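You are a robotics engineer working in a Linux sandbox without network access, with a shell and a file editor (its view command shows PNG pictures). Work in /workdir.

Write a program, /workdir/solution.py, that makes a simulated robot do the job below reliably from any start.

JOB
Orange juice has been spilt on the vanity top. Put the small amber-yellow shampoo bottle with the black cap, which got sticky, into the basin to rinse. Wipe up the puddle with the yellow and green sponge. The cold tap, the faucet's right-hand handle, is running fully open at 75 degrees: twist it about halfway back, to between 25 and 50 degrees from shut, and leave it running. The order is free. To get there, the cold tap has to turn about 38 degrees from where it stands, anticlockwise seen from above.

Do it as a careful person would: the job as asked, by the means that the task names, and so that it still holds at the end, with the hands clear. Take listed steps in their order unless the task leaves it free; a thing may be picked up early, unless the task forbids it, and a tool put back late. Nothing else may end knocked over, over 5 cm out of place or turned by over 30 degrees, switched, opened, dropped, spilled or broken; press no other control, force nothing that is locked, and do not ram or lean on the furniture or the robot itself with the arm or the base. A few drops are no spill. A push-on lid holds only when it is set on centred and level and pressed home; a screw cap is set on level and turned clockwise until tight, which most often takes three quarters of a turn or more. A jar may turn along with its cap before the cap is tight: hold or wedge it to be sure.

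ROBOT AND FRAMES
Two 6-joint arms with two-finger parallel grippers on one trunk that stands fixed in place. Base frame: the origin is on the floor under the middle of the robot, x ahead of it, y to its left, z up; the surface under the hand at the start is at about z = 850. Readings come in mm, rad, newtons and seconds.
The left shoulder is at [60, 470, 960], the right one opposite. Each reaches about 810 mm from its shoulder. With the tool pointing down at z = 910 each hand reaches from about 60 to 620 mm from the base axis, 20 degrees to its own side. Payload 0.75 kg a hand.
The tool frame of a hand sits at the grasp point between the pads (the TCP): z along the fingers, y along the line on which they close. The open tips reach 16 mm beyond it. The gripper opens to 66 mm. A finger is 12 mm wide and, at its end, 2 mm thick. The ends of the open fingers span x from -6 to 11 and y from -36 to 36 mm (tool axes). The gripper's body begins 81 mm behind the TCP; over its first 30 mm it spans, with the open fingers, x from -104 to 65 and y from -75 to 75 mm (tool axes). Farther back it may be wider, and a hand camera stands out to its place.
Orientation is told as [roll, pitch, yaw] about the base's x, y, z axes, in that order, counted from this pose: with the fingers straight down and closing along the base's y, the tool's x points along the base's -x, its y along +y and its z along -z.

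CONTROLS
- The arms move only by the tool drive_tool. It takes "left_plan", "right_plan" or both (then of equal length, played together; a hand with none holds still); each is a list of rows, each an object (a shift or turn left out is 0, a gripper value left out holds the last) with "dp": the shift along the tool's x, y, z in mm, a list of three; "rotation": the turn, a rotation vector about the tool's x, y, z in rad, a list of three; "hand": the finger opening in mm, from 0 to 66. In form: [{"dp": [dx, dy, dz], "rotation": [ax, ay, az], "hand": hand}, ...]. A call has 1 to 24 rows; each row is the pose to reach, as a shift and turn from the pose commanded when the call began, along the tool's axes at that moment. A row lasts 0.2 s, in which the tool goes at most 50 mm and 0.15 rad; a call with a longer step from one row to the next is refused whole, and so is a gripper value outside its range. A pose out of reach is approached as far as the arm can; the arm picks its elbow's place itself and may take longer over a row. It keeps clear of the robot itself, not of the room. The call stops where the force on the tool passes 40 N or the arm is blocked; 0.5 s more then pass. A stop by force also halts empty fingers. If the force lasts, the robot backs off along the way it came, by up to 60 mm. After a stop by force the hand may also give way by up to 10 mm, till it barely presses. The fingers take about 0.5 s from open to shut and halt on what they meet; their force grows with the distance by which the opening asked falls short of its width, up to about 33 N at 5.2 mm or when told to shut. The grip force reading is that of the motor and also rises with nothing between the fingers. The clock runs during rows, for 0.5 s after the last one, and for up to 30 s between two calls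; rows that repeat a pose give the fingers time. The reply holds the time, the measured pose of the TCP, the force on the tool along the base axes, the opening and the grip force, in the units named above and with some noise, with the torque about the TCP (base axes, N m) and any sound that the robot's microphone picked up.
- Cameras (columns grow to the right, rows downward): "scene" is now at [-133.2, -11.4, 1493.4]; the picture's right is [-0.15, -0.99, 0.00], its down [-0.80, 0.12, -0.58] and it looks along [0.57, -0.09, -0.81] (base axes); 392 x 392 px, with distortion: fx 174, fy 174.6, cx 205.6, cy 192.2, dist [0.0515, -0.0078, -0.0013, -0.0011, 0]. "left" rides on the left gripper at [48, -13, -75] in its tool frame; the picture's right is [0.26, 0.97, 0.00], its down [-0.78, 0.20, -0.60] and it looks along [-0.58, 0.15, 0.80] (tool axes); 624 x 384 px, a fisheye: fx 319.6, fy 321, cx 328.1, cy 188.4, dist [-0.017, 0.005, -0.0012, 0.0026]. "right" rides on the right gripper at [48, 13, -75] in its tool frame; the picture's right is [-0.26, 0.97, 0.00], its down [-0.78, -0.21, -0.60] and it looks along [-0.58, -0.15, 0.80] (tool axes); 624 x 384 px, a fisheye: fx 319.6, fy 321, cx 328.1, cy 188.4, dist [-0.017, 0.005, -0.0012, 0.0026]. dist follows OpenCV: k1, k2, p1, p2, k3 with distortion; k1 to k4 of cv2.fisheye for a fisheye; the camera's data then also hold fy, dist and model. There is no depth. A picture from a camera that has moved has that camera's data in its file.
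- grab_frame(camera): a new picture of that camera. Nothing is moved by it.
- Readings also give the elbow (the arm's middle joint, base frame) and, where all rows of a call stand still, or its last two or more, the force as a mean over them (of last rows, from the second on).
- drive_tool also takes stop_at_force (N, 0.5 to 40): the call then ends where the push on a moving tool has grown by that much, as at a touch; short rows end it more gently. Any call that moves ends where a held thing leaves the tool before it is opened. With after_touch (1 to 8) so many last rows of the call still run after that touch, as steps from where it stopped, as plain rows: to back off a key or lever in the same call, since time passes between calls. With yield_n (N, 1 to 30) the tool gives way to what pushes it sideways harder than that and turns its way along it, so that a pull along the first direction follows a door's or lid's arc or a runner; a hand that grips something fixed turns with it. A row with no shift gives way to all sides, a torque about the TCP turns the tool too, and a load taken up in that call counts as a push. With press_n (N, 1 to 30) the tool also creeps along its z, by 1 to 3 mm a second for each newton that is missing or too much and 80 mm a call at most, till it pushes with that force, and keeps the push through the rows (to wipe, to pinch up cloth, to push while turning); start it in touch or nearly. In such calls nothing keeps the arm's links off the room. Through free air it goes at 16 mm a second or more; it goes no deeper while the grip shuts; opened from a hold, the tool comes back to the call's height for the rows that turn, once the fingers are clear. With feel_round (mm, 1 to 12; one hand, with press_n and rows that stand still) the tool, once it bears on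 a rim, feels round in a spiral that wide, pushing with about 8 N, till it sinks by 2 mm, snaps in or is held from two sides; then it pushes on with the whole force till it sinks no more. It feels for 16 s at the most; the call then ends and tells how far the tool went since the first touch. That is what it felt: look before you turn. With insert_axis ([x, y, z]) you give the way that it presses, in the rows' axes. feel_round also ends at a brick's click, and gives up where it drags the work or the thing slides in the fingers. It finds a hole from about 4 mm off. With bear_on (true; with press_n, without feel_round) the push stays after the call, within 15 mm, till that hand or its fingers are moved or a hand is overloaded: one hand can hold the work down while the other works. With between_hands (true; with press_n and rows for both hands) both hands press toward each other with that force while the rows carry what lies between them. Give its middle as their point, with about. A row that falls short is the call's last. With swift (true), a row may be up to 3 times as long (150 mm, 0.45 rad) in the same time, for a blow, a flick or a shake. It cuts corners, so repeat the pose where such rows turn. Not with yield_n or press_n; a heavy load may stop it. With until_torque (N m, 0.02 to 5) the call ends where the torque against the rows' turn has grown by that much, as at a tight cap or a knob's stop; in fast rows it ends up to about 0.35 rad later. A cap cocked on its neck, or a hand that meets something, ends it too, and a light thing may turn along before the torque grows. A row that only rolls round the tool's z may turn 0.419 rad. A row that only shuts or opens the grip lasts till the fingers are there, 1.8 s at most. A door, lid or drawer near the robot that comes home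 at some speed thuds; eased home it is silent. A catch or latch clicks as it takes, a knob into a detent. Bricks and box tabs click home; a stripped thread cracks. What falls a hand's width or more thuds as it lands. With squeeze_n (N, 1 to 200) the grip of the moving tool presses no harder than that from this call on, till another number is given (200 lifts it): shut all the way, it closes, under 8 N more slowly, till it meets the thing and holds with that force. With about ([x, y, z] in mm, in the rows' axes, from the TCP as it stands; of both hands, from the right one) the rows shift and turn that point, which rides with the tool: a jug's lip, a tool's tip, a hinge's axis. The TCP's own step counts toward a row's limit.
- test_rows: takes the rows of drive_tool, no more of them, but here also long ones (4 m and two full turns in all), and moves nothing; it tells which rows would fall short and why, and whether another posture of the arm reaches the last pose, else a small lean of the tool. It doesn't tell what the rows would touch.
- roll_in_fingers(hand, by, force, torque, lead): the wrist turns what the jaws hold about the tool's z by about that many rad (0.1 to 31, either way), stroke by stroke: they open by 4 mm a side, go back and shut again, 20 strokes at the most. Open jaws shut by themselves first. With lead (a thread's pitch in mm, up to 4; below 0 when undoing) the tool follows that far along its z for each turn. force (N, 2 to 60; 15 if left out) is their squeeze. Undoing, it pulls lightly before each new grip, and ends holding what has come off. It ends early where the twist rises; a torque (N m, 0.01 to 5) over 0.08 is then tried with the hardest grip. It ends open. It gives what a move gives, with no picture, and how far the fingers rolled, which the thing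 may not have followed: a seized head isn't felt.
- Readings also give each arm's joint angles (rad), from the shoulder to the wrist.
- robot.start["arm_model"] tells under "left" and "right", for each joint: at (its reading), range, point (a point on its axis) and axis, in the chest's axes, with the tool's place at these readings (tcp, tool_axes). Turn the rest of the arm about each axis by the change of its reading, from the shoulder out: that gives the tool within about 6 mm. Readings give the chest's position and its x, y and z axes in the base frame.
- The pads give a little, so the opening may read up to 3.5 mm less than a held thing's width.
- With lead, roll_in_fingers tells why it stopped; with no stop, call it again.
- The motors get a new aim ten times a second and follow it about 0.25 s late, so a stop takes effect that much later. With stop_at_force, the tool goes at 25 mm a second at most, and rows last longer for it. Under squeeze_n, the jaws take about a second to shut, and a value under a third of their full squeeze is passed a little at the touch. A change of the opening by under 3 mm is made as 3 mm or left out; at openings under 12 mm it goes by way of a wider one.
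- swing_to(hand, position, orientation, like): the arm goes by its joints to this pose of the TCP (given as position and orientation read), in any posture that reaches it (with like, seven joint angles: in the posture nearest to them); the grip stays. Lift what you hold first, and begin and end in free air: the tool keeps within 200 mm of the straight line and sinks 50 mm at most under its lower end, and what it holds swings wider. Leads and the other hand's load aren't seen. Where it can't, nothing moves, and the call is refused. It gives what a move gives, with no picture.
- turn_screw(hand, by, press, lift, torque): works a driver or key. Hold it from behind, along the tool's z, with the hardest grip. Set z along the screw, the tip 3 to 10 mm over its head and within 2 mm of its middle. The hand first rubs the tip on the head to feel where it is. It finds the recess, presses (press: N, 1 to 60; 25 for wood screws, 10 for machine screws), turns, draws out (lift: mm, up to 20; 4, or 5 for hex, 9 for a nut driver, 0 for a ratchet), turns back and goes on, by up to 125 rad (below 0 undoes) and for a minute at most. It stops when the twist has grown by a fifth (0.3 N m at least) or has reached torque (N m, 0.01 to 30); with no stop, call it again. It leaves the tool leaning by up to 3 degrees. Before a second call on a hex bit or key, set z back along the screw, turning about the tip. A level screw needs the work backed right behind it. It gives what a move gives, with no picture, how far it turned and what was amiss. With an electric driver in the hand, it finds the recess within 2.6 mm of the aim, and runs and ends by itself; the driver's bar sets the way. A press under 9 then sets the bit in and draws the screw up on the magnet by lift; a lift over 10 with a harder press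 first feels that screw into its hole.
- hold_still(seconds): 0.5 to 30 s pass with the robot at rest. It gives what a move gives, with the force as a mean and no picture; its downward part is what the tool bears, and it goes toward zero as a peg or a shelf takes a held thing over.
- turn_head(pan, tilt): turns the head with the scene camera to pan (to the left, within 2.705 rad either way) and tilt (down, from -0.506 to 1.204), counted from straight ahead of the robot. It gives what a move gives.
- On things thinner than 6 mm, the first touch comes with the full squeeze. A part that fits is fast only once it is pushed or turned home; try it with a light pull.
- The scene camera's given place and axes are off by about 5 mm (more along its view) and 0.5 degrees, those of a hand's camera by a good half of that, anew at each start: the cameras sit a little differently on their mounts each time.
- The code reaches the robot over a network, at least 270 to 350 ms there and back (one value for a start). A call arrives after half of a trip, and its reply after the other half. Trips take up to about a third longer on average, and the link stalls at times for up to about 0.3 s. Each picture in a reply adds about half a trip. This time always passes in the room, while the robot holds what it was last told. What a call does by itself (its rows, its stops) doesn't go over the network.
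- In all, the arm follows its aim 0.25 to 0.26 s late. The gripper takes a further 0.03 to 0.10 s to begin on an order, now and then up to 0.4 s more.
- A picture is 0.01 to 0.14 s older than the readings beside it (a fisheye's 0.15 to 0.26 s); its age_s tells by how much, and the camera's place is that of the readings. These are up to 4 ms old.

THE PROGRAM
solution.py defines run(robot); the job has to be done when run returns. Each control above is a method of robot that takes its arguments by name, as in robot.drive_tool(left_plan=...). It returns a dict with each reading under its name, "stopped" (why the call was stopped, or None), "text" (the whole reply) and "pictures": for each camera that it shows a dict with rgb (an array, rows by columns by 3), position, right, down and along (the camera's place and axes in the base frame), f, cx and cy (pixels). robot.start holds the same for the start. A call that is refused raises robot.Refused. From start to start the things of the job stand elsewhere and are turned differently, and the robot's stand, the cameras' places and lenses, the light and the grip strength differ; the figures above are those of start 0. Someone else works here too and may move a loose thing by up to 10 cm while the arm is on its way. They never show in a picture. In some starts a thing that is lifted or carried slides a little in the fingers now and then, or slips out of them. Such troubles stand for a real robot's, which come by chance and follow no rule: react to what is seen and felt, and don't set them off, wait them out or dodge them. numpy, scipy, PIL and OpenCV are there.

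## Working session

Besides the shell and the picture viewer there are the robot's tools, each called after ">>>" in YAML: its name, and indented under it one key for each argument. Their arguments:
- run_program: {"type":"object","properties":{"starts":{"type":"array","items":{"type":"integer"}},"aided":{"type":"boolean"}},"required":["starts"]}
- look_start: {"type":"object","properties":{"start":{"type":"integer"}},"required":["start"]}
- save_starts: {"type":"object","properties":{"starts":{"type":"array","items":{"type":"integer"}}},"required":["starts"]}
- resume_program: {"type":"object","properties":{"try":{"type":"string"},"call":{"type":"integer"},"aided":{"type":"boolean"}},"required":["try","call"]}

Start 0 reads:
clock: 0.0
left_position: [266.7, 113.8, 1098.8]
left_orientation: [0.01, 0.007, 0.0]
left_force: [0.0, 0.6, 0.7]
left_ft_torque: [0.01, -0.04, 0.01]
left_gripper_width: 66.0
left_grasp_force: 0.0
left_joint angles: [1.044, 0.206, 0.0, 1.171, 0.002, 1.777, 1.044]
left_elbow: [120.0, 365.7, 1241.0]
right_position: [324.8, -142.1, 1032.8]
right_orientation: [-0.01, 0.007, 0.002]
right_force: [-0.3, 0.0, -0.2]
right_ft_torque: [0.04, 0.0, -0.02]
right_gripper_width: 66.0
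right_grasp_force: 0.0
right_joint angles: [0.892, 0.222, 0.0, 1.374, 0.0, 1.559, 0.89]
right_elbow: [138.0, -373.0, 1239.8]
chest position: [0.2, 0.1, 959.9]
chest axes: [[1.0, 0.0, 0.0], [0.0, 1.0, 0.0], [0.0, 0.0, 1.0]]
head pan, tilt: [-0.152, 0.951]
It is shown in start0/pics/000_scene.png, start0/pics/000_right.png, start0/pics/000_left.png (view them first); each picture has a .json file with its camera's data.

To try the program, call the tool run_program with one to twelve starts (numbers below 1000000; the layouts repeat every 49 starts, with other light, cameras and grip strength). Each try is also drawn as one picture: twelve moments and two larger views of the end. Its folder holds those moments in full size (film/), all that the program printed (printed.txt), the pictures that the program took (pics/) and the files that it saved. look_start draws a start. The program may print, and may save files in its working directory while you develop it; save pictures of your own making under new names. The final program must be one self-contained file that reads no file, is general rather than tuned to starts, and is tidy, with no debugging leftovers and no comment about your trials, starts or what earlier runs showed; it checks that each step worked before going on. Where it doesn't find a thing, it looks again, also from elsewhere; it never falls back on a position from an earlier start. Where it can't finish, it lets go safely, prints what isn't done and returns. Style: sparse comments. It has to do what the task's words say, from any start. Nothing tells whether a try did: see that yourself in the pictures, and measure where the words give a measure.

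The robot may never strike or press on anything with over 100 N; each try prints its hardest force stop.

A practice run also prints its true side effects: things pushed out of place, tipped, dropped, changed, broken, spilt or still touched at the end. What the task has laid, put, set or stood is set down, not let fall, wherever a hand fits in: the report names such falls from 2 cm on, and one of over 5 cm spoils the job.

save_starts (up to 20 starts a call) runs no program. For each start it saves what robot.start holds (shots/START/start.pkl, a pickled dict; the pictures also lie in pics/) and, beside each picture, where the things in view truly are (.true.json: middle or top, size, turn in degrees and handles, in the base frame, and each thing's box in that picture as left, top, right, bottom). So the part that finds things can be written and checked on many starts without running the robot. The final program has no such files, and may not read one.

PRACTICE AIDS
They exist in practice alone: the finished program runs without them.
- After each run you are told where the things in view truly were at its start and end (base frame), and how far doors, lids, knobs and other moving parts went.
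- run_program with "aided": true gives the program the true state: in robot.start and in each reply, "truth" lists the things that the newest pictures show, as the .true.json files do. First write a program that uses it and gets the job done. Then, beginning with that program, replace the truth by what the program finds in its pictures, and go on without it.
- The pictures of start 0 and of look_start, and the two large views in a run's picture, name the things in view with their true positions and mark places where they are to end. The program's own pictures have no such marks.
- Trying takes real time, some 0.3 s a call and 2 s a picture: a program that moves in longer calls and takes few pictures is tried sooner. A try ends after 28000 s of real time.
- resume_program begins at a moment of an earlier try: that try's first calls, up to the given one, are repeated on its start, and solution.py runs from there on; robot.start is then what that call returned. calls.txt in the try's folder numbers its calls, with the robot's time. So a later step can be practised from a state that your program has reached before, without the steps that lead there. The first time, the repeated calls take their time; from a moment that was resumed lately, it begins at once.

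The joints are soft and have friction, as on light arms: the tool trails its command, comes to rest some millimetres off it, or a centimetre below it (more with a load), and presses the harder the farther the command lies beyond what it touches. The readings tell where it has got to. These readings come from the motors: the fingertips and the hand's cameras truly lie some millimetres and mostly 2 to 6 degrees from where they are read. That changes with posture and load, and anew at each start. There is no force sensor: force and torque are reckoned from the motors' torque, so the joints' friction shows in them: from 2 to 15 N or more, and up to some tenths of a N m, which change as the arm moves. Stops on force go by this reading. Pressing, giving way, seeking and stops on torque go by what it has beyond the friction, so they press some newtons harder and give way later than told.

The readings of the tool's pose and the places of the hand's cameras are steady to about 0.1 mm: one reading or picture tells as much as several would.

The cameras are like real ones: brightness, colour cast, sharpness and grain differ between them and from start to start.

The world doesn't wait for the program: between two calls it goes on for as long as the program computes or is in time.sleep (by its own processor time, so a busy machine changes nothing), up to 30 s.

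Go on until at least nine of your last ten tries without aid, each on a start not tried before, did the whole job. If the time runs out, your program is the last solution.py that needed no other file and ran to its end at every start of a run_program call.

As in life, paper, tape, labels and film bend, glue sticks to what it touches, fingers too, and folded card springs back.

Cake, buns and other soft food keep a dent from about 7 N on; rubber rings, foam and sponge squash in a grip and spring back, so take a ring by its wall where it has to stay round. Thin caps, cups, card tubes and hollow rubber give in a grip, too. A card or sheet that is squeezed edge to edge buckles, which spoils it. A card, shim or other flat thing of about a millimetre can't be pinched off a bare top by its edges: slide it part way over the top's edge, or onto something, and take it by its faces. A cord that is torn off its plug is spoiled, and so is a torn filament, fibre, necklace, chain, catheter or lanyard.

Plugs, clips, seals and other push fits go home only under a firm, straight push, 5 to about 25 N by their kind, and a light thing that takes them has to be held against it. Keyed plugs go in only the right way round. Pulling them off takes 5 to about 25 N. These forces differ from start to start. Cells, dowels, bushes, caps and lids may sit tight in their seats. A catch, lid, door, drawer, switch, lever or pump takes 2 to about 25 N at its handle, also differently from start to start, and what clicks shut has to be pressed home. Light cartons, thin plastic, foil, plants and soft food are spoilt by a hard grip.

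```bash
cd /workdir; ls -laR . | head -50; for f in start0/pics/*.json; do echo $f; cat $f; echo; done; nproc; free -g; python3 -c "import cv2, scipy, numpy; print(cv2.__version__, scipy.__version__, numpy.__version__)"; pip list 2>/dev/null
```

```text
.:
total 16
drwxr-xr-x  4 agent agent 4096 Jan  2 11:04 .
drwxr-xr-x 22 root  root  4096 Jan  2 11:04 ..
drwxr-xr-x  2 agent agent 4096 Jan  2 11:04 pics
drwxr-xr-x  3 agent agent 4096 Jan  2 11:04 start0

./pics:
total 8
drwxr-xr-x 2 agent agent 4096 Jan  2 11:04 .
drwxr-xr-x 4 agent agent 4096 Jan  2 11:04 ..

./start0:
total 12
drwxr-xr-x 3 agent agent 4096 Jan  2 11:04 .
drwxr-xr-x 4 agent agent 4096 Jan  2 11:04 ..
drwxr-xr-x 2 agent agent 4096 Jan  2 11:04 pics

./start0/pics:
total 988
drwxr-xr-x 2 agent agent   4096 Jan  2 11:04 .
drwxr-xr-x 3 agent agent   4096 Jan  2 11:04 ..
-rw-r--r-- 1 agent agent    267 Jan  1  1970 000_left.json
-rw-r--r-- 1 agent agent 411431 Jan  1  1970 000_left.png
-rw-r--r-- 1 agent agent    272 Jan  1  1970 000_right.json
-rw-r--r-- 1 agent agent 353852 Jan  1  1970 000_right.png
-rw-r--r-- 1 agent agent    278 Jan  1  1970 000_scene.json
-rw-r--r-- 1 agent agent 219785 Jan  1  1970 000_scene.png
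start0/pics/000_left.json
{"position": [219.5, 99.8, 1173.7], "right": [-0.256, 0.9665, 0.0126], "down": [0.78, 0.1989, 0.5933], "along": [0.5711, 0.1617, -0.8049], "f": 319.6, "cx": 328.1, "cy": 188.4, "fy": 321.0, "dist": [-0.017, 0.005, -0.0012, 0.0026], "model": "fisheye", "age_s": 0.242}
start0/pics/000_right.json
{"position": [278.5, -127.0, 1107.0], "right": [0.2545, 0.967, -0.0109], "down": [0.7803, -0.1987, 0.593], "along": [0.5713, -0.1594, -0.8051], "f": 319.6, "cx": 328.1, "cy": 188.4, "fy": 321.0, "dist": [-0.017, 0.005, -0.0012, 0.0026], "model": "fisheye", "age_s": 0.248}
start0/pics/000_scene.json
{"position": [-133.2, -11.4, 1493.4], "right": [-0.1521, -0.9884, 0.0], "down": [-0.8048, 0.1239, -0.5805], "along": [0.5737, -0.0883, -0.8143], "f": 174.0, "cx": 205.6, "cy": 192.2, "fy": 174.6, "dist": [0.0515, -0.0078, -0.0013, -0.0011, 0], "model": "radial", "age_s": 0.035}
2
               total        used        free      shared  buff/cache   available
Mem:               3           0           3           0           0           3
Swap:              0           0           0
4.12.0 1.16.1 2.3.5
```

View /workdir/start0/pics/000_scene.png

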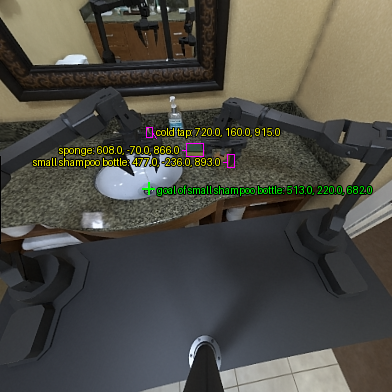

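View /workdir/start0/pics/000_right.png

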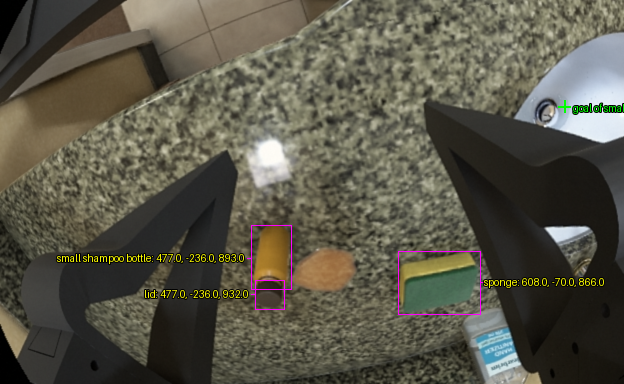

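View /workdir/start0/pics/000_left.png

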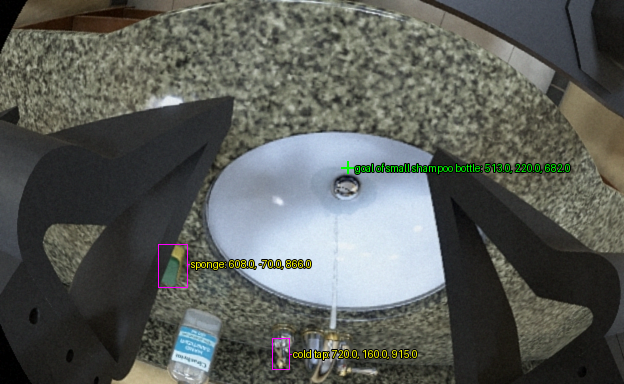

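>>> save_starts:
  starts: [0,1,2,3,4,5,6,7,8,9,10,11,12,13,14,15,16,17,18,19]

```text
shots/0: start.pkl, pics/000_scene.true.json, pics/000_right.true.json, pics/000_left.true.json
shots/1: start.pkl, pics/000_scene.true.json, pics/000_right.true.json, pics/000_left.true.json
shots/2: start.pkl, pics/000_scene.true.json, pics/000_right.true.json, pics/000_left.true.json
shots/3: start.pkl, pics/000_scene.true.json, pics/000_right.true.json, pics/000_left.true.json
shots/4: start.pkl, pics/000_scene.true.json, pics/000_right.true.json, pics/000_left.true.json
shots/5: start.pkl, pics/000_scene.true.json, pics/000_right.true.json, pics/000_left.true.json
shots/6: start.pkl, pics/000_scene.true.json, pics/000_right.true.json, pics/000_left.true.json
shots/7: start.pkl, pics/000_scene.true.json, pics/000_right.true.json, pics/000_left.true.json
shots/8: start.pkl, pics/000_scene.true.json, pics/000_right.true.json, pics/000_left.true.json
shots/9: start.pkl, pics/000_scene.true.json, pics/000_right.true.json, pics/000_left.true.json
shots/10: start.pkl, pics/000_scene.true.json, pics/000_right.true.json, pics/000_left.true.json
shots/11: start.pkl, pics/000_scene.true.json, pics/000_right.true.json, pics/000_left.true.json
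shots/12: start.pkl, pics/000_scene.true.json, pics/000_right.true.json, pics/000_left.true.json
shots/13: start.pkl, pics/000_scene.true.json, pics/000_right.true.json, pics/000_left.true.json
shots/14: start.pkl, pics/000_scene.true.json, pics/000_right.true.json, pics/000_left.true.json
shots/15: start.pkl, pics/000_scene.true.json, pics/000_right.true.json, pics/000_left.true.json
shots/16: start.pkl, pics/000_scene.true.json, pics/000_right.true.json, pics/000_left.true.json
shots/17: start.pkl, pics/000_scene.true.json, pics/000_right.true.json, pics/000_left.true.json
shots/18: start.pkl, pics/000_scene.true.json, pics/000_right.true.json, pics/000_left.true.json
shots/19: start.pkl, pics/000_scene.true.json, pics/000_right.true.json, pics/000_left.true.json
```

>>> look_start:
  start: 1

```text
clock: 0.0
left_position: [312.9, 166.7, 1053.9]
left_orientation: [0.009, 0.007, 0.001]
left_force: [0.4, -0.6, 0.0]
left_ft_torque: [-0.06, -0.06, -0.01]
left_gripper_width: 66.1
left_grasp_force: 0.1
left_joint angles: [0.876, 0.127, 0.0, 1.431, 0.0, 1.593, 0.876]
left_elbow: [122.0, 394.9, 1249.9]
right_position: [271.0, -105.7, 1067.3]
right_orientation: [-0.01, 0.005, 0.0]
right_force: [0.8, -0.5, -0.7]
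right_ft_torque: [0.02, 0.02, 0.01]
right_gripper_width: 66.1
right_grasp_force: 0.1
right_joint angles: [1.045, 0.225, 0.0, 1.255, 0.0, 1.676, 1.045]
right_elbow: [121.8, -362.0, 1239.0]
chest position: [-0.1, -0.1, 960.0]
chest axes: [[1.0, 0.0, 0.0], [0.0, 1.0, 0.0], [0.0, 0.0, 1.0]]
head pan, tilt: [0.11, 0.723]
pictures: runs/002_start1/pics/000_scene.png, runs/002_start1/pics/000_right.png, runs/002_start1/pics/000_left.png
```

```bash
cd /workdir; ls shots/0 shots/0/pics; for f in shots/0/pics/*.true.json; do echo $f; cat $f; echo; done; python3 -c "
import pickle, pprint, numpy as np
d=pickle.load(open('shots/0/start.pkl','rb'))
for k,v in d.items():
    if k=='pictures':
        for c,p in v.items():
            print(c,{a:(b if a!='rgb' else (b.shape,b.dtype)) for a,b in p.items()})
    else: print(k, repr(v))
"
```

```text
shots/0:
pics
start.pkl

shots/0/pics:
000_left.json
000_left.png
000_left.true.json
000_right.json
000_right.png
000_right.true.json
000_scene.json
000_scene.png
000_scene.true.json
shots/0/pics/000_left.true.json
{"time_s": 0.0, "things": [{"name": "small shampoo bottle", "centre": [477.0, -236.0, 893.0], "size": [32.0, 32.0, 86.0], "yaw": 89.0, "tilt": 0, "foot_top_z": [850.0, 936.0]}, {"name": "basin", "top": [513.0, 220.0, 682.0], "size": [170.0, 137.0], "yaw": -90.0}, {"name": "sponge", "centre": [608.0, -70.0, 866.0], "corners": [[645.0, -31.0, 853.0], [586.0, -21.0, 853.0], [571.0, -109.0, 879.0], [630.0, -119.0, 853.0]], "top_z": 882.0, "box": [158, 244, 187, 287]}, {"name": "cold tap", "centre": [720.0, 160.0, 915.0], "handles": [[699.0, 155.0, 917.0]], "moves": "turns", "axis": [0.0, 0.0, -1.0], "pivot": [745.0, 167.0, 910.0], "now": 75.0, "shut_open": [0.0, 75.0], "box": [272, 338, 289, 369]}, {"name": "lid", "centre": [477.0,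 -236.0, 932.0], "size": [24.0, 24.0, 14.0], "yaw": 89.0, "tilt": 0, "foot_top_z": [925.0, 939.0]}]}
shots/0/pics/000_right.true.json
{"time_s": 0.0, "things": [{"name": "small shampoo bottle", "centre": [477.0, -236.0, 893.0], "size": [32.0, 32.0, 86.0], "yaw": 89.0, "tilt": 0, "foot_top_z": [850.0, 936.0], "box": [251, 225, 291, 289]}, {"name": "basin", "top": [513.0, 220.0, 682.0], "size": [170.0, 137.0], "yaw": -90.0}, {"name": "sponge", "centre": [608.0, -70.0, 866.0], "corners": [[645.0, -31.0, 853.0], [586.0, -21.0, 853.0], [571.0, -109.0, 879.0], [630.0, -119.0, 853.0]], "top_z": 882.0, "box": [398, 251, 480, 314]}, {"name": "cold tap", "centre": [720.0, 160.0, 915.0], "handles": [[699.0, 155.0, 917.0]], "moves": "turns", "axis": [0.0, 0.0, -1.0], "pivot": [745.0, 167.0, 910.0], "now": 75.0, "shut_open": [0.0, 75.0]}, {"name": "lid", "centre": [477.0, -236.0, 932.0], "size": [24.0, 24.0, 14.0], "yaw": 89.0, "tilt": 0, "foot_top_z": [925.0, 939.0], "box": [255, 280, 284, 309]}]}
shots/0/pics/000_scene.true.json
{"time_s": 0.0, "things": [{"name": "small shampoo bottle", "centre": [477.0, -236.0, 893.0], "size": [32.0, 32.0, 86.0], "yaw": 89.0, "tilt": 0, "foot_top_z": [850.0, 936.0], "box": [227, 154, 234, 167]}, {"name": "basin", "top": [513.0, 220.0, 682.0], "size": [170.0, 137.0], "yaw": -90.0}, {"name": "sponge", "centre": [608.0, -70.0, 866.0], "corners": [[645.0, -31.0, 853.0], [586.0, -21.0, 853.0], [571.0, -109.0, 879.0], [630.0, -119.0, 853.0]], "top_z": 882.0, "box": [186, 143, 203, 156]}, {"name": "cold tap", "centre": [720.0, 160.0, 915.0], "handles": [[699.0, 155.0, 917.0]], "moves": "turns", "axis": [0.0, 0.0, -1.0], "pivot": [745.0, 167.0, 910.0], "now": 75.0, "shut_open": [0.0, 75.0], "box": [146, 127, 152, 137]}, {"name": "lid", "centre": [477.0,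 -236.0, 932.0], "size": [24.0, 24.0, 14.0], "yaw": 89.0, "tilt": 0, "foot_top_z": [925.0, 939.0]}]}
stopped None
text 'clock: 0.0\nleft_position: [266.7, 113.8, 1098.8]\nleft_orientation: [0.01, 0.007, 0.0]\nleft_force: [0.0, 0.6, 0.7]\nleft_ft_torque: [0.01, -0.04, 0.01]\nleft_gripper_width: 66.0\nleft_grasp_force: 0.0\nleft_joint angles: [1.044, 0.206, 0.0, 1.171, 0.002, 1.777, 1.044]\nleft_elbow: [120.0, 365.7, 1241.0]\nright_position: [324.8, -142.1, 1032.8]\nright_orientation: [-0.01, 0.007, 0.002]\nright_force: [-0.3, 0.0, -0.2]\nright_ft_torque: [0.04, 0.0, -0.02]\nright_gripper_width: 66.0\nright_grasp_force: 0.0\nright_joint angles: [0.892, 0.222, 0.0, 1.374, 0.0, 1.559, 0.89]\nright_elbow: [138.0, -373.0, 1239.8]\nchest position: [0.2, 0.1, 959.9]\nchest axes: [[1.0, 0.0, 0.0], [0.0, 1.0, 0.0], [0.0, 0.0, 1.0]]\nhead pan, tilt: [-0.152, 0.951]'
clock 0.0
left_position [266.7, 113.8, 1098.8]
left_orientation [0.01, 0.007, 0.0]
left_force [0.0, 0.6, 0.7]
left_ft_torque [0.01, -0.04, 0.01]
left_gripper_width 66.0
left_grasp_force 0.0
left_joint angles [1.044, 0.206, 0.0, 1.171, 0.002, 1.777, 1.044]
left_elbow [120.0, 365.7, 1241.0]
right_position [324.8, -142.1, 1032.8]
right_orientation [-0.01, 0.007, 0.002]
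right_force [-0.3, 0.0, -0.2]
right_ft_torque [0.04, 0.0, -0.02]
right_gripper_width 66.0
right_grasp_force 0.0
right_joint angles [0.892, 0.222, 0.0, 1.374, 0.0, 1.559, 0.89]
right_elbow [138.0, -373.0, 1239.8]
chest position [0.2, 0.1, 959.9]
chest axes [[1.0, 0.0, 0.0], [0.0, 1.0, 0.0], [0.0, 0.0, 1.0]]
head pan, tilt [-0.152, 0.951]
scene {'position': array([-133.2,  -11.4, 1493.4]), 'right': array([-0.1521, -0.9884,  0.    ]), 'down': array([-0.8048,  0.1239, -0.5805]), 'along': array([ 0.5737, -0.0883, -0.8143]), 'f': 174.0, 'cx': 205.6, 'cy': 192.2, 'fy': 174.6, 'dist': array([ 0.0515, -0.0078, -0.0013, -0.0011,  0.    ]), 'model': 'radial', 'age_s': 0.035, 'rgb': ((392, 392, 3), dtype('uint8'))}
right {'position': array([ 278.5, -127. , 1107. ]), 'right': array([ 0.2545,  0.967 , -0.0109]), 'down': array([ 0.7803, -0.1987,  0.593 ]), 'along': array([ 0.5713, -0.1594, -0.8051]), 'f': 319.6, 'cx': 328.1, 'cy': 188.4, 'fy': 321.0, 'dist': array([-0.017 ,  0.005 , -0.0012,  0.0026]), 'model': 'fisheye', 'age_s': 0.248, 'rgb': ((384, 624, 3), dtype('uint8'))}
left {'position': array([ 219.5,   99.8, 1173.7]), 'right': array([-0.256 ,  0.9665,  0.0126]), 'down': array([0.78  , 0.1989, 0.5933]), 'along': array([ 0.5711,  0.1617, -0.8049]), 'f': 319.6, 'cx': 328.1, 'cy': 188.4, 'fy': 321.0, 'dist': array([-0.017 ,  0.005 , -0.0012,  0.0026]), 'model': 'fisheye', 'age_s': 0.242, 'rgb': ((384, 624, 3), dtype('uint8'))}
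arm_model {'left': {'at': [1.04458, 0.20682, 0.0, 1.17199, 0.00105, 1.77587, 1.04336], 'range': [[-3.05433, 3.05433], [-1.81514, 1.22173], [0.0, 0.0], [0.03491, 3.10669], [-3.05433, 3.05433], [-1.8326, 2.19911], [-3.05433, 3.05433]], 'point': [[60.0, 470.0, -48.1], [60.0, 470.0, 0.0], [60.0, 470.0, 0.0], [120.2, 366.3, 281.4], [218.8, 196.6, 319.5], [268.1, 111.7, 338.6], [267.4, 112.8, 233.9]], 'axis': [[0.0, 0.0, -1.0], [0.8647, 0.5023, 0.0], [0.0, 0.0, 0.0], [0.8647, 0.5023, 0.0], [-0.4931, 0.8488, -0.1908], [0.8648, 0.5021, -0.001], [0.0074, -0.0108, 0.9999]], 'slides': [False, False, False, False, False, False, False], 'tcp': [266.7, 113.9, 138.9], 'tool_axes': [[-1.0, 0.0005, 0.0066], [0.0006, 0.9999, 0.0108], [-0.0066, 0.0108, -0.9999]]}, 'right': {'at': [0.89151, 0.22201, 0.0, 1.37288, -0.00035, 1.5591, 0.88942], 'range': [[-3.05433, 3.05433], [-1.81514, 1.22173], [0.0, 0.0], [0.03491, 3.10669], [-3.05433, 3.05433], [-1.8326, 2.19911], [-3.05433, 3.05433]], 'point': [[60.0, -470.0, -48.0], [60.0, -470.0, 0.0], [60.0, -470.0, 0.0], [138.0, -373.4, 279.5], [263.6, -217.9, 274.7], [326.4, -140.1, 272.3], [325.6, -141.1, 167.6]], 'axis': [[0.0, 0.0, 1.0], [-0.778, 0.6283, 0.0], [0.0, 0.0, 0.0], [-0.778, 0.6283, 0.0], [0.6281, 0.7778, -0.0241], [-0.778, 0.6283, -0.0004], [-0.0074, -0.0099, -0.9999]], 'slides': [False, False, False, False, False, False, False], 'tcp': [325.0, -142.1, 72.6], 'tool_axes': [[-1.0, -0.0013, 0.0067], [-0.0014, 1.0, -0.0099], [-0.0066, -0.0099, -0.9999]]}}
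```

>>> save_starts:
  starts: [20,21,22,23,24,25,26,27,28,29]

```text
shots/20: start.pkl, pics/000_scene.true.json, pics/000_right.true.json, pics/000_left.true.json
shots/21: start.pkl, pics/000_scene.true.json, pics/000_right.true.json, pics/000_left.true.json
shots/22: start.pkl, pics/000_scene.true.json, pics/000_right.true.json, pics/000_left.true.json
shots/23: start.pkl, pics/000_scene.true.json, pics/000_right.true.json, pics/000_left.true.json
shots/24: start.pkl, pics/000_scene.true.json, pics/000_right.true.json, pics/000_left.true.json
shots/25: start.pkl, pics/000_scene.true.json, pics/000_right.true.json, pics/000_left.true.json
shots/26: start.pkl, pics/000_scene.true.json, pics/000_right.true.json, pics/000_left.true.json
shots/27: start.pkl, pics/000_scene.true.json, pics/000_right.true.json, pics/000_left.true.json
shots/28: start.pkl, pics/000_scene.true.json, pics/000_right.true.json, pics/000_left.true.json
shots/29: start.pkl, pics/000_scene.true.json, pics/000_right.true.json, pics/000_left.true.json
```

```bash
cd /workdir; cat > tab.py <<'E'
import json,pickle,numpy as np
for s in range(30):
    t=json.load(open(f'shots/{s}/pics/000_scene.true.json'))['things']
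    d=pickle.load(open(f'shots/{s}/start.pkl','rb'))
    T={x['name']:x for x in t}
    b=T.get('small shampoo bottle',{}); sp=T.get('sponge',{}); tp=T.get('cold tap',{}); ba=T.get('basin',{})
    c=np.array(sp['corners']); e=c[1]-c[0]; e2=c[2]-c[1]
    print(s,'bot',b.get('centre'),b.get('size'),'sp',sp.get('centre'),sp.get('top_z'),'%.0f %.0f %.0f'%(np.hypot(*e[:2]),np.hypot(*e2[:2]),np.degrees(np.arctan2(e[1],e[0]))),'tap',tp.get('pivot'),tp.get('handles'),tp.get('now'),'basin',ba.get('top'),ba.get('yaw'),[k for k in T if k not in('small shampoo bottle','sponge','cold tap','basin','lid')],d['head pan, tilt'])
E
python3 tab.py
python3 -c "
from PIL import Image
for k in range(0,30,15):
    W=Image.new('RGB',(392*5,392*3))
    for i in range(15):
        W.paste(Image.open(f'shots/{k+i}/pics/000_scene.png'),(392*(i%5),392*(i//5)))
    W.save(f'pics/scenes{k}.png')
"
```

```text
0 bot [477.0, -236.0, 893.0] [32.0, 32.0, 86.0] sp [608.0, -70.0, 866.0] 882.0 60 89 170 tap [745.0, 167.0, 910.0] [[699.0, 155.0, 917.0]] 75.0 basin [513.0, 220.0, 682.0] -90.0 [] [-0.152, 0.951]
1 bot [452.0, -236.0, 893.0] [32.0, 32.0, 86.0] sp [402.0, -27.0, 866.0] 882.0 61 90 153 tap [745.0, 217.0, 910.0] [[699.0, 205.0, 917.0]] 75.0 basin [513.0, 270.0, 682.0] -90.0 ['drain stopper'] [0.11, 0.723]
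2 bot [329.0, -92.0, 893.0] [32.0, 32.0, 86.0] sp [420.0, -117.0, 866.0] 882.0 90 60 156 tap [745.0, 167.0, 910.0] [[699.0, 154.0, 917.0]] 75.0 basin [513.0, 220.0, 682.0] -90.0 [] [0.152, 0.963]
3 bot [363.0, -263.0, 893.0] [32.0, 32.0, 86.0] sp [348.0, -92.0, 866.0] 882.0 90 59 148 tap [745.0, 217.0, 910.0] [[699.0, 204.0, 917.0]] 75.0 basin [513.0, 270.0, 682.0] -90.0 ['drain stopper', 'sanitiser pump'] [-0.089, 0.84]
4 bot [352.0, -176.0, 893.0] [32.0, 32.0, 86.0] sp [401.0, -56.0, 866.0] 882.0 59 90 173 tap [745.0, 217.0, 910.0] [[699.0, 205.0, 917.0]] 75.0 basin [513.0, 270.0, 682.0] -90.0 ['drain stopper'] [0.021, 0.667]
5 bot [363.0, -268.0, 893.0] [32.0, 32.0, 86.0] sp [390.0, -88.0, 866.0] 882.0 60 89 115 tap [745.0, 217.0, 910.0] [[699.0, 204.0, 917.0]] 75.0 basin [513.0, 270.0, 682.0] -90.0 ['drain stopper', 'hot tap', 'drain knob', 'sanitiser pump', 'hand sanitiser bottle'] [-0.087, 0.71]
6 bot [432.0, -309.0, 893.0] [32.0, 32.0, 86.0] sp [442.0, -77.0, 866.0] 882.0 59 90 165 tap [745.0, 167.0, 910.0] [[699.0, 154.0, 917.0]] 75.0 basin [513.0, 220.0, 682.0] -90.0 ['drain stopper'] [-0.01, 0.812]
7 bot [413.0, -69.0, 893.0] [32.0, 32.0, 86.0] sp [515.0, -26.0, 866.0] 882.0 89 60 139 tap [745.0, 217.0, 910.0] [[699.0, 205.0, 917.0]] 75.0 basin [513.0, 270.0, 682.0] -90.0 ['drain stopper'] [0.091, 0.785]
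8 bot [514.0, -119.0, 893.0] [32.0, 32.0, 86.0] sp [421.0, -95.0, 866.0] 882.0 60 90 130 tap [745.0, 167.0, 910.0] [[699.0, 155.0, 917.0]] 75.0 basin [513.0, 220.0, 682.0] -90.0 ['drain stopper', 'hot tap', 'drain knob'] [-0.07, 0.887]
9 bot [331.0, -193.0, 893.0] [32.0, 32.0, 86.0] sp [561.0, -82.0, 866.0] 882.0 61 90 158 tap [745.0, 167.0, 910.0] [[699.0, 155.0, 917.0]] 75.0 basin [513.0, 220.0, 682.0] -90.0 ['drain stopper'] [0.042, 0.737]
10 bot [361.0, -91.0, 893.0] [32.0, 32.0, 86.0] sp [525.0, -30.0, 866.0] 882.0 89 60 148 tap [745.0, 217.0, 910.0] [[699.0, 205.0, 917.0]] 75.0 basin [513.0, 270.0, 682.0] -90.0 [] [0.157, 0.759]
11 bot [415.0, -170.0, 893.0] [32.0, 32.0, 86.0] sp [384.0, -21.0, 866.0] 882.0 89 60 122 tap [745.0, 217.0, 910.0] [[699.0, 205.0, 917.0]] 75.0 basin [513.0, 270.0, 682.0] -90.0 ['drain stopper', 'hot tap'] [-0.023, 0.927]
12 bot [413.0, -245.0, 893.0] [32.0, 32.0, 86.0] sp [399.0, -122.0, 866.0] 882.0 60 90 111 tap [745.0, 217.0, 910.0] [[699.0, 204.0, 917.0]] 75.0 basin [513.0, 270.0, 682.0] -90.0 ['sanitiser pump'] [0.028, 0.841]
13 bot [358.0, -289.0, 893.0] [32.0, 32.0, 86.0] sp [411.0, -84.0, 866.0] 882.0 89 60 100 tap [745.0, 167.0, 910.0] [[699.0, 155.0, 917.0]] 75.0 basin [513.0, 220.0, 682.0] -90.0 ['drain stopper'] [-0.166, 0.941]
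14 bot [374.0, -250.0, 893.0] [32.0, 32.0, 86.0] sp [347.0, -51.0, 866.0] 882.0 90 60 94 tap [745.0, 217.0, 910.0] [[699.0, 204.0, 917.0]] 75.0 basin [513.0, 270.0, 682.0] -90.0 [] [0.021, 0.885]
15 bot [463.0, -150.0, 893.0] [32.0, 32.0, 86.0] sp [412.0, -44.0, 866.0] 882.0 89 60 91 tap [745.0, 217.0, 910.0] [[699.0, 204.0, 917.0]] 75.0 basin [513.0, 270.0, 682.0] -90.0 ['sanitiser pump'] [0.033, 0.892]
16 bot [401.0, -115.0, 893.0] [32.0, 32.0, 86.0] sp [434.0, -32.0, 866.0] 882.0 90 60 166 tap [745.0, 217.0, 910.0] [[699.0, 204.0, 917.0]] 75.0 basin [513.0, 270.0, 682.0] -90.0 [] [-0.016, 0.719]
17 bot [492.0, -37.0, 893.0] [32.0, 32.0, 86.0] sp [371.0, -33.0, 866.0] 882.0 89 60 124 tap [745.0, 217.0, 910.0] [[699.0, 205.0, 917.0]] 75.0 basin [513.0, 270.0, 682.0] -90.0 ['drain stopper', 'hot tap', 'drain knob', 'sanitiser pump', 'hand sanitiser bottle'] [0.19, 0.62]
18 bot [410.0, -152.0, 893.0] [32.0, 32.0, 86.0] sp [629.0, -21.0, 866.0] 882.0 60 90 109 tap [795.0, 217.0, 910.0] [[749.0, 205.0, 917.0]] 75.0 basin [563.0, 270.0, 682.0] -90.0 ['drain stopper'] [0.045, 0.777]
19 bot [366.0, -238.0, 893.0] [32.0, 32.0, 86.0] sp [419.0, -104.0, 866.0] 882.0 90 60 142 tap [745.0, 217.0, 910.0] [[699.0, 205.0, 917.0]] 75.0 basin [513.0, 270.0, 682.0] -90.0 ['drain stopper', 'sanitiser pump'] [0.028, 0.822]
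20 bot [469.0, -253.0, 893.0] [32.0, 32.0, 86.0] sp [358.0, -23.0, 866.0] 882.0 89 60 175 tap [745.0, 217.0, 910.0] [[699.0, 204.0, 917.0]] 75.0 basin [513.0, 270.0, 682.0] -90.0 ['drain stopper', 'hot tap', 'drain knob', 'sanitiser pump', 'hand sanitiser bottle'] [0.068, 0.625]
21 bot [334.0, -141.0, 893.0] [32.0, 32.0, 86.0] sp [506.0, -43.0, 866.0] 882.0 89 60 177 tap [745.0, 217.0, 910.0] [[699.0, 204.0, 917.0]] 75.0 basin [513.0, 270.0, 682.0] -90.0 ['drain stopper', 'sanitiser pump', 'hot tap', 'drain knob'] [0.002, 0.696]
22 bot [345.0, -163.0, 893.0] [32.0, 32.0, 86.0] sp [542.0, -33.0, 866.0] 882.0 60 90 156 tap [745.0, 217.0, 910.0] [[699.0, 205.0, 917.0]] 75.0 basin [513.0, 270.0, 682.0] -90.0 ['drain stopper', 'sanitiser pump'] [0.033, 0.775]
23 bot [389.0, -205.0, 893.0] [32.0, 32.0, 86.0] sp [354.0, -40.0, 866.0] 882.0 90 60 107 tap [745.0, 217.0, 910.0] [[699.0, 205.0, 917.0]] 75.0 basin [513.0, 270.0, 682.0] -90.0 [] [-0.031, 0.873]
24 bot [365.0, -189.0, 893.0] [32.0, 32.0, 86.0] sp [383.0, -48.0, 866.0] 882.0 60 90 159 tap [745.0, 217.0, 910.0] [[699.0, 204.0, 917.0]] 75.0 basin [513.0, 270.0, 682.0] -90.0 ['drain stopper'] [-0.086, 0.658]
25 bot [373.0, -48.0, 893.0] [32.0, 32.0, 86.0] sp [467.0, -50.0, 866.0] 882.0 59 89 167 tap [745.0, 217.0, 910.0] [[699.0, 204.0, 917.0]] 75.0 basin [513.0, 270.0, 682.0] -90.0 ['drain stopper'] [0.072, 0.653]
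26 bot [425.0, -136.0, 893.0] [32.0, 32.0, 86.0] sp [430.0, -33.0, 866.0] 882.0 90 60 145 tap [745.0, 217.0, 910.0] [[699.0, 204.0, 917.0]] 75.0 basin [513.0, 270.0, 682.0] -90.0 ['drain stopper'] [0.035, 0.843]
27 bot [415.0, -211.0, 893.0] [32.0, 32.0, 86.0] sp [454.0, -40.0, 866.0] 882.0 90 60 94 tap [745.0, 217.0, 910.0] [[699.0, 205.0, 917.0]] 75.0 basin [513.0, 270.0, 682.0] -90.0 ['drain stopper', 'sanitiser pump'] [0.138, 0.71]
28 bot [386.0, -186.0, 893.0] [32.0, 32.0, 86.0] sp [421.0, -47.0, 866.0] 882.0 90 60 151 tap [745.0, 217.0, 910.0] [[699.0, 204.0, 917.0]] 75.0 basin [513.0, 270.0, 682.0] -90.0 ['drain stopper', 'hot tap', 'drain knob', 'sanitiser pump', 'hand sanitiser bottle'] [0.065, 0.862]
29 bot [322.0, -48.0, 893.0] [32.0, 32.0, 86.0] sp [420.0, -42.0, 866.0] 882.0 60 91 101 tap [745.0, 217.0, 910.0] [[699.0, 204.0, 917.0]] 75.0 basin [513.0, 270.0, 682.0] -90.0 ['drain stopper', 'hot tap', 'drain knob', 'sanitiser pump'] [0.017, 0.901]
```

View /workdir/pics/scenes0.png

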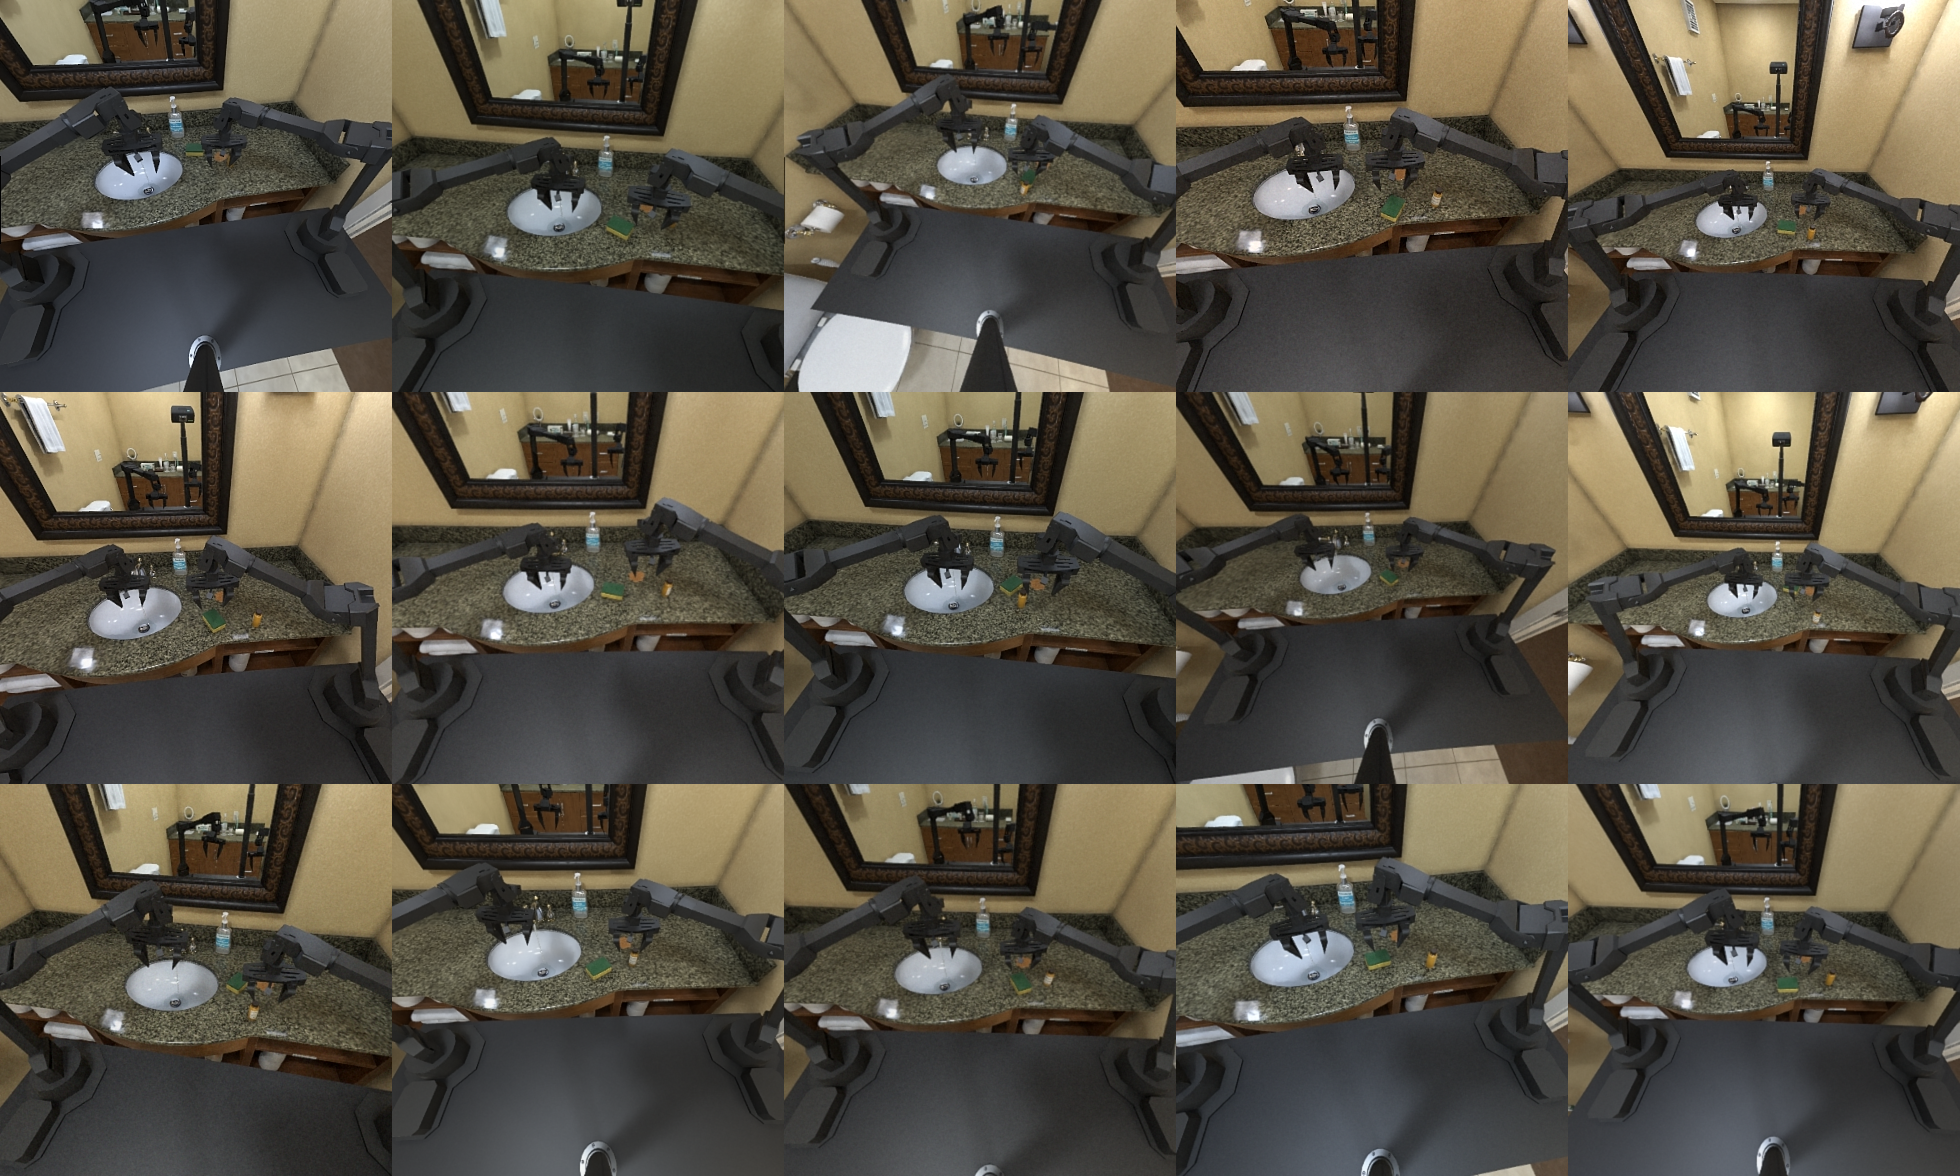

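```bash
cd /workdir; cat shots/5/pics/000_scene.true.json; echo; python3 -c "
from PIL import Image
for c in ('right','left'):
    W=Image.new('RGB',(624*3,384*4))
    for i in range(12):
        W.paste(Image.open(f'shots/{i+1}/pics/000_{c}.png').rotate(180),(624*(i%3),384*(i//3)))
    W.save(f'pics/{c}s.png')
"
```

```text
{"time_s": 0.0, "things": [{"name": "small shampoo bottle", "centre": [363.0, -268.0, 893.0], "size": [32.0, 32.0, 86.0], "yaw": 113.0, "tilt": 0, "foot_top_z": [850.0, 936.0], "box": [252, 221, 262, 235]}, {"name": "basin", "top": [513.0, 270.0, 682.0], "size": [170.0, 137.0], "yaw": -90.0}, {"name": "sponge", "centre": [390.0, -88.0, 866.0], "corners": [[443.0, -96.0, 867.0], [418.0, -42.0, 853.0], [337.0, -80.0, 853.0], [362.0, -134.0, 853.0]], "top_z": 882.0, "box": [202, 216, 226, 241]}, {"name": "cold tap", "centre": [720.0, 210.0, 915.0], "handles": [[699.0, 204.0, 917.0]], "moves": "turns", "axis": [0.0, 0.0, -1.0], "pivot": [745.0, 217.0, 910.0], "now": 75.0, "shut_open": [0.0, 75.0], "box": [150, 173, 155, 183]}, {"name": "lid", "centre": [363.0, -268.0, 932.0], "size": [24.0, 24.0, 14.0], "yaw": 113.0, "tilt": 0, "foot_top_z": [925.0, 939.0], "box": [256, 216, 262, 224]}, {"name": "drain stopper", "centre": [513.0, 270.0, 694.0], "moves": "slides", "axis": [0.0, 0.0, -1.0], "now": 0.0, "shut_open": [0.0, 10.0], "box": [140, 232, 147, 239]}, {"name": "hot tap", "centre": [745.0, 354.0, 915.0], "handles": [[745.0, 376.0, 917.0]], "moves": "turns", "axis": [0.0, 0.0, 1.0], "pivot": [745.0, 328.0, 910.0], "now": 0.0, "shut_open": [0.0, 75.0]}, {"name": "drain knob", "centre": [774.0, 278.0, 930.0], "handles": [[774.0, 278.0, 949.0]], "moves": "slides", "axis": [0.0, 0.0, 1.0], "now": -0.0, "shut_open": [0.0, 30.0]}, {"name": "sanitiser pump",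 "centre": [763.0, 62.0, 1059.0], "handles": [[767.0, 61.0, 1068.0]], "moves": "slides", "axis": [0.0, 0.0, -1.0], "now": -0.0, "shut_open": [0.0, 13.0], "box": [174, 146, 180, 153]}, {"name": "hand sanitiser bottle", "centre": [767.0, 61.0, 941.0], "size": [80.0, 49.0, 183.0], "yaw": -98.0, "tilt": 0, "foot_top_z": [850.0, 1033.0], "box": [172, 152, 188, 183]}]}
```

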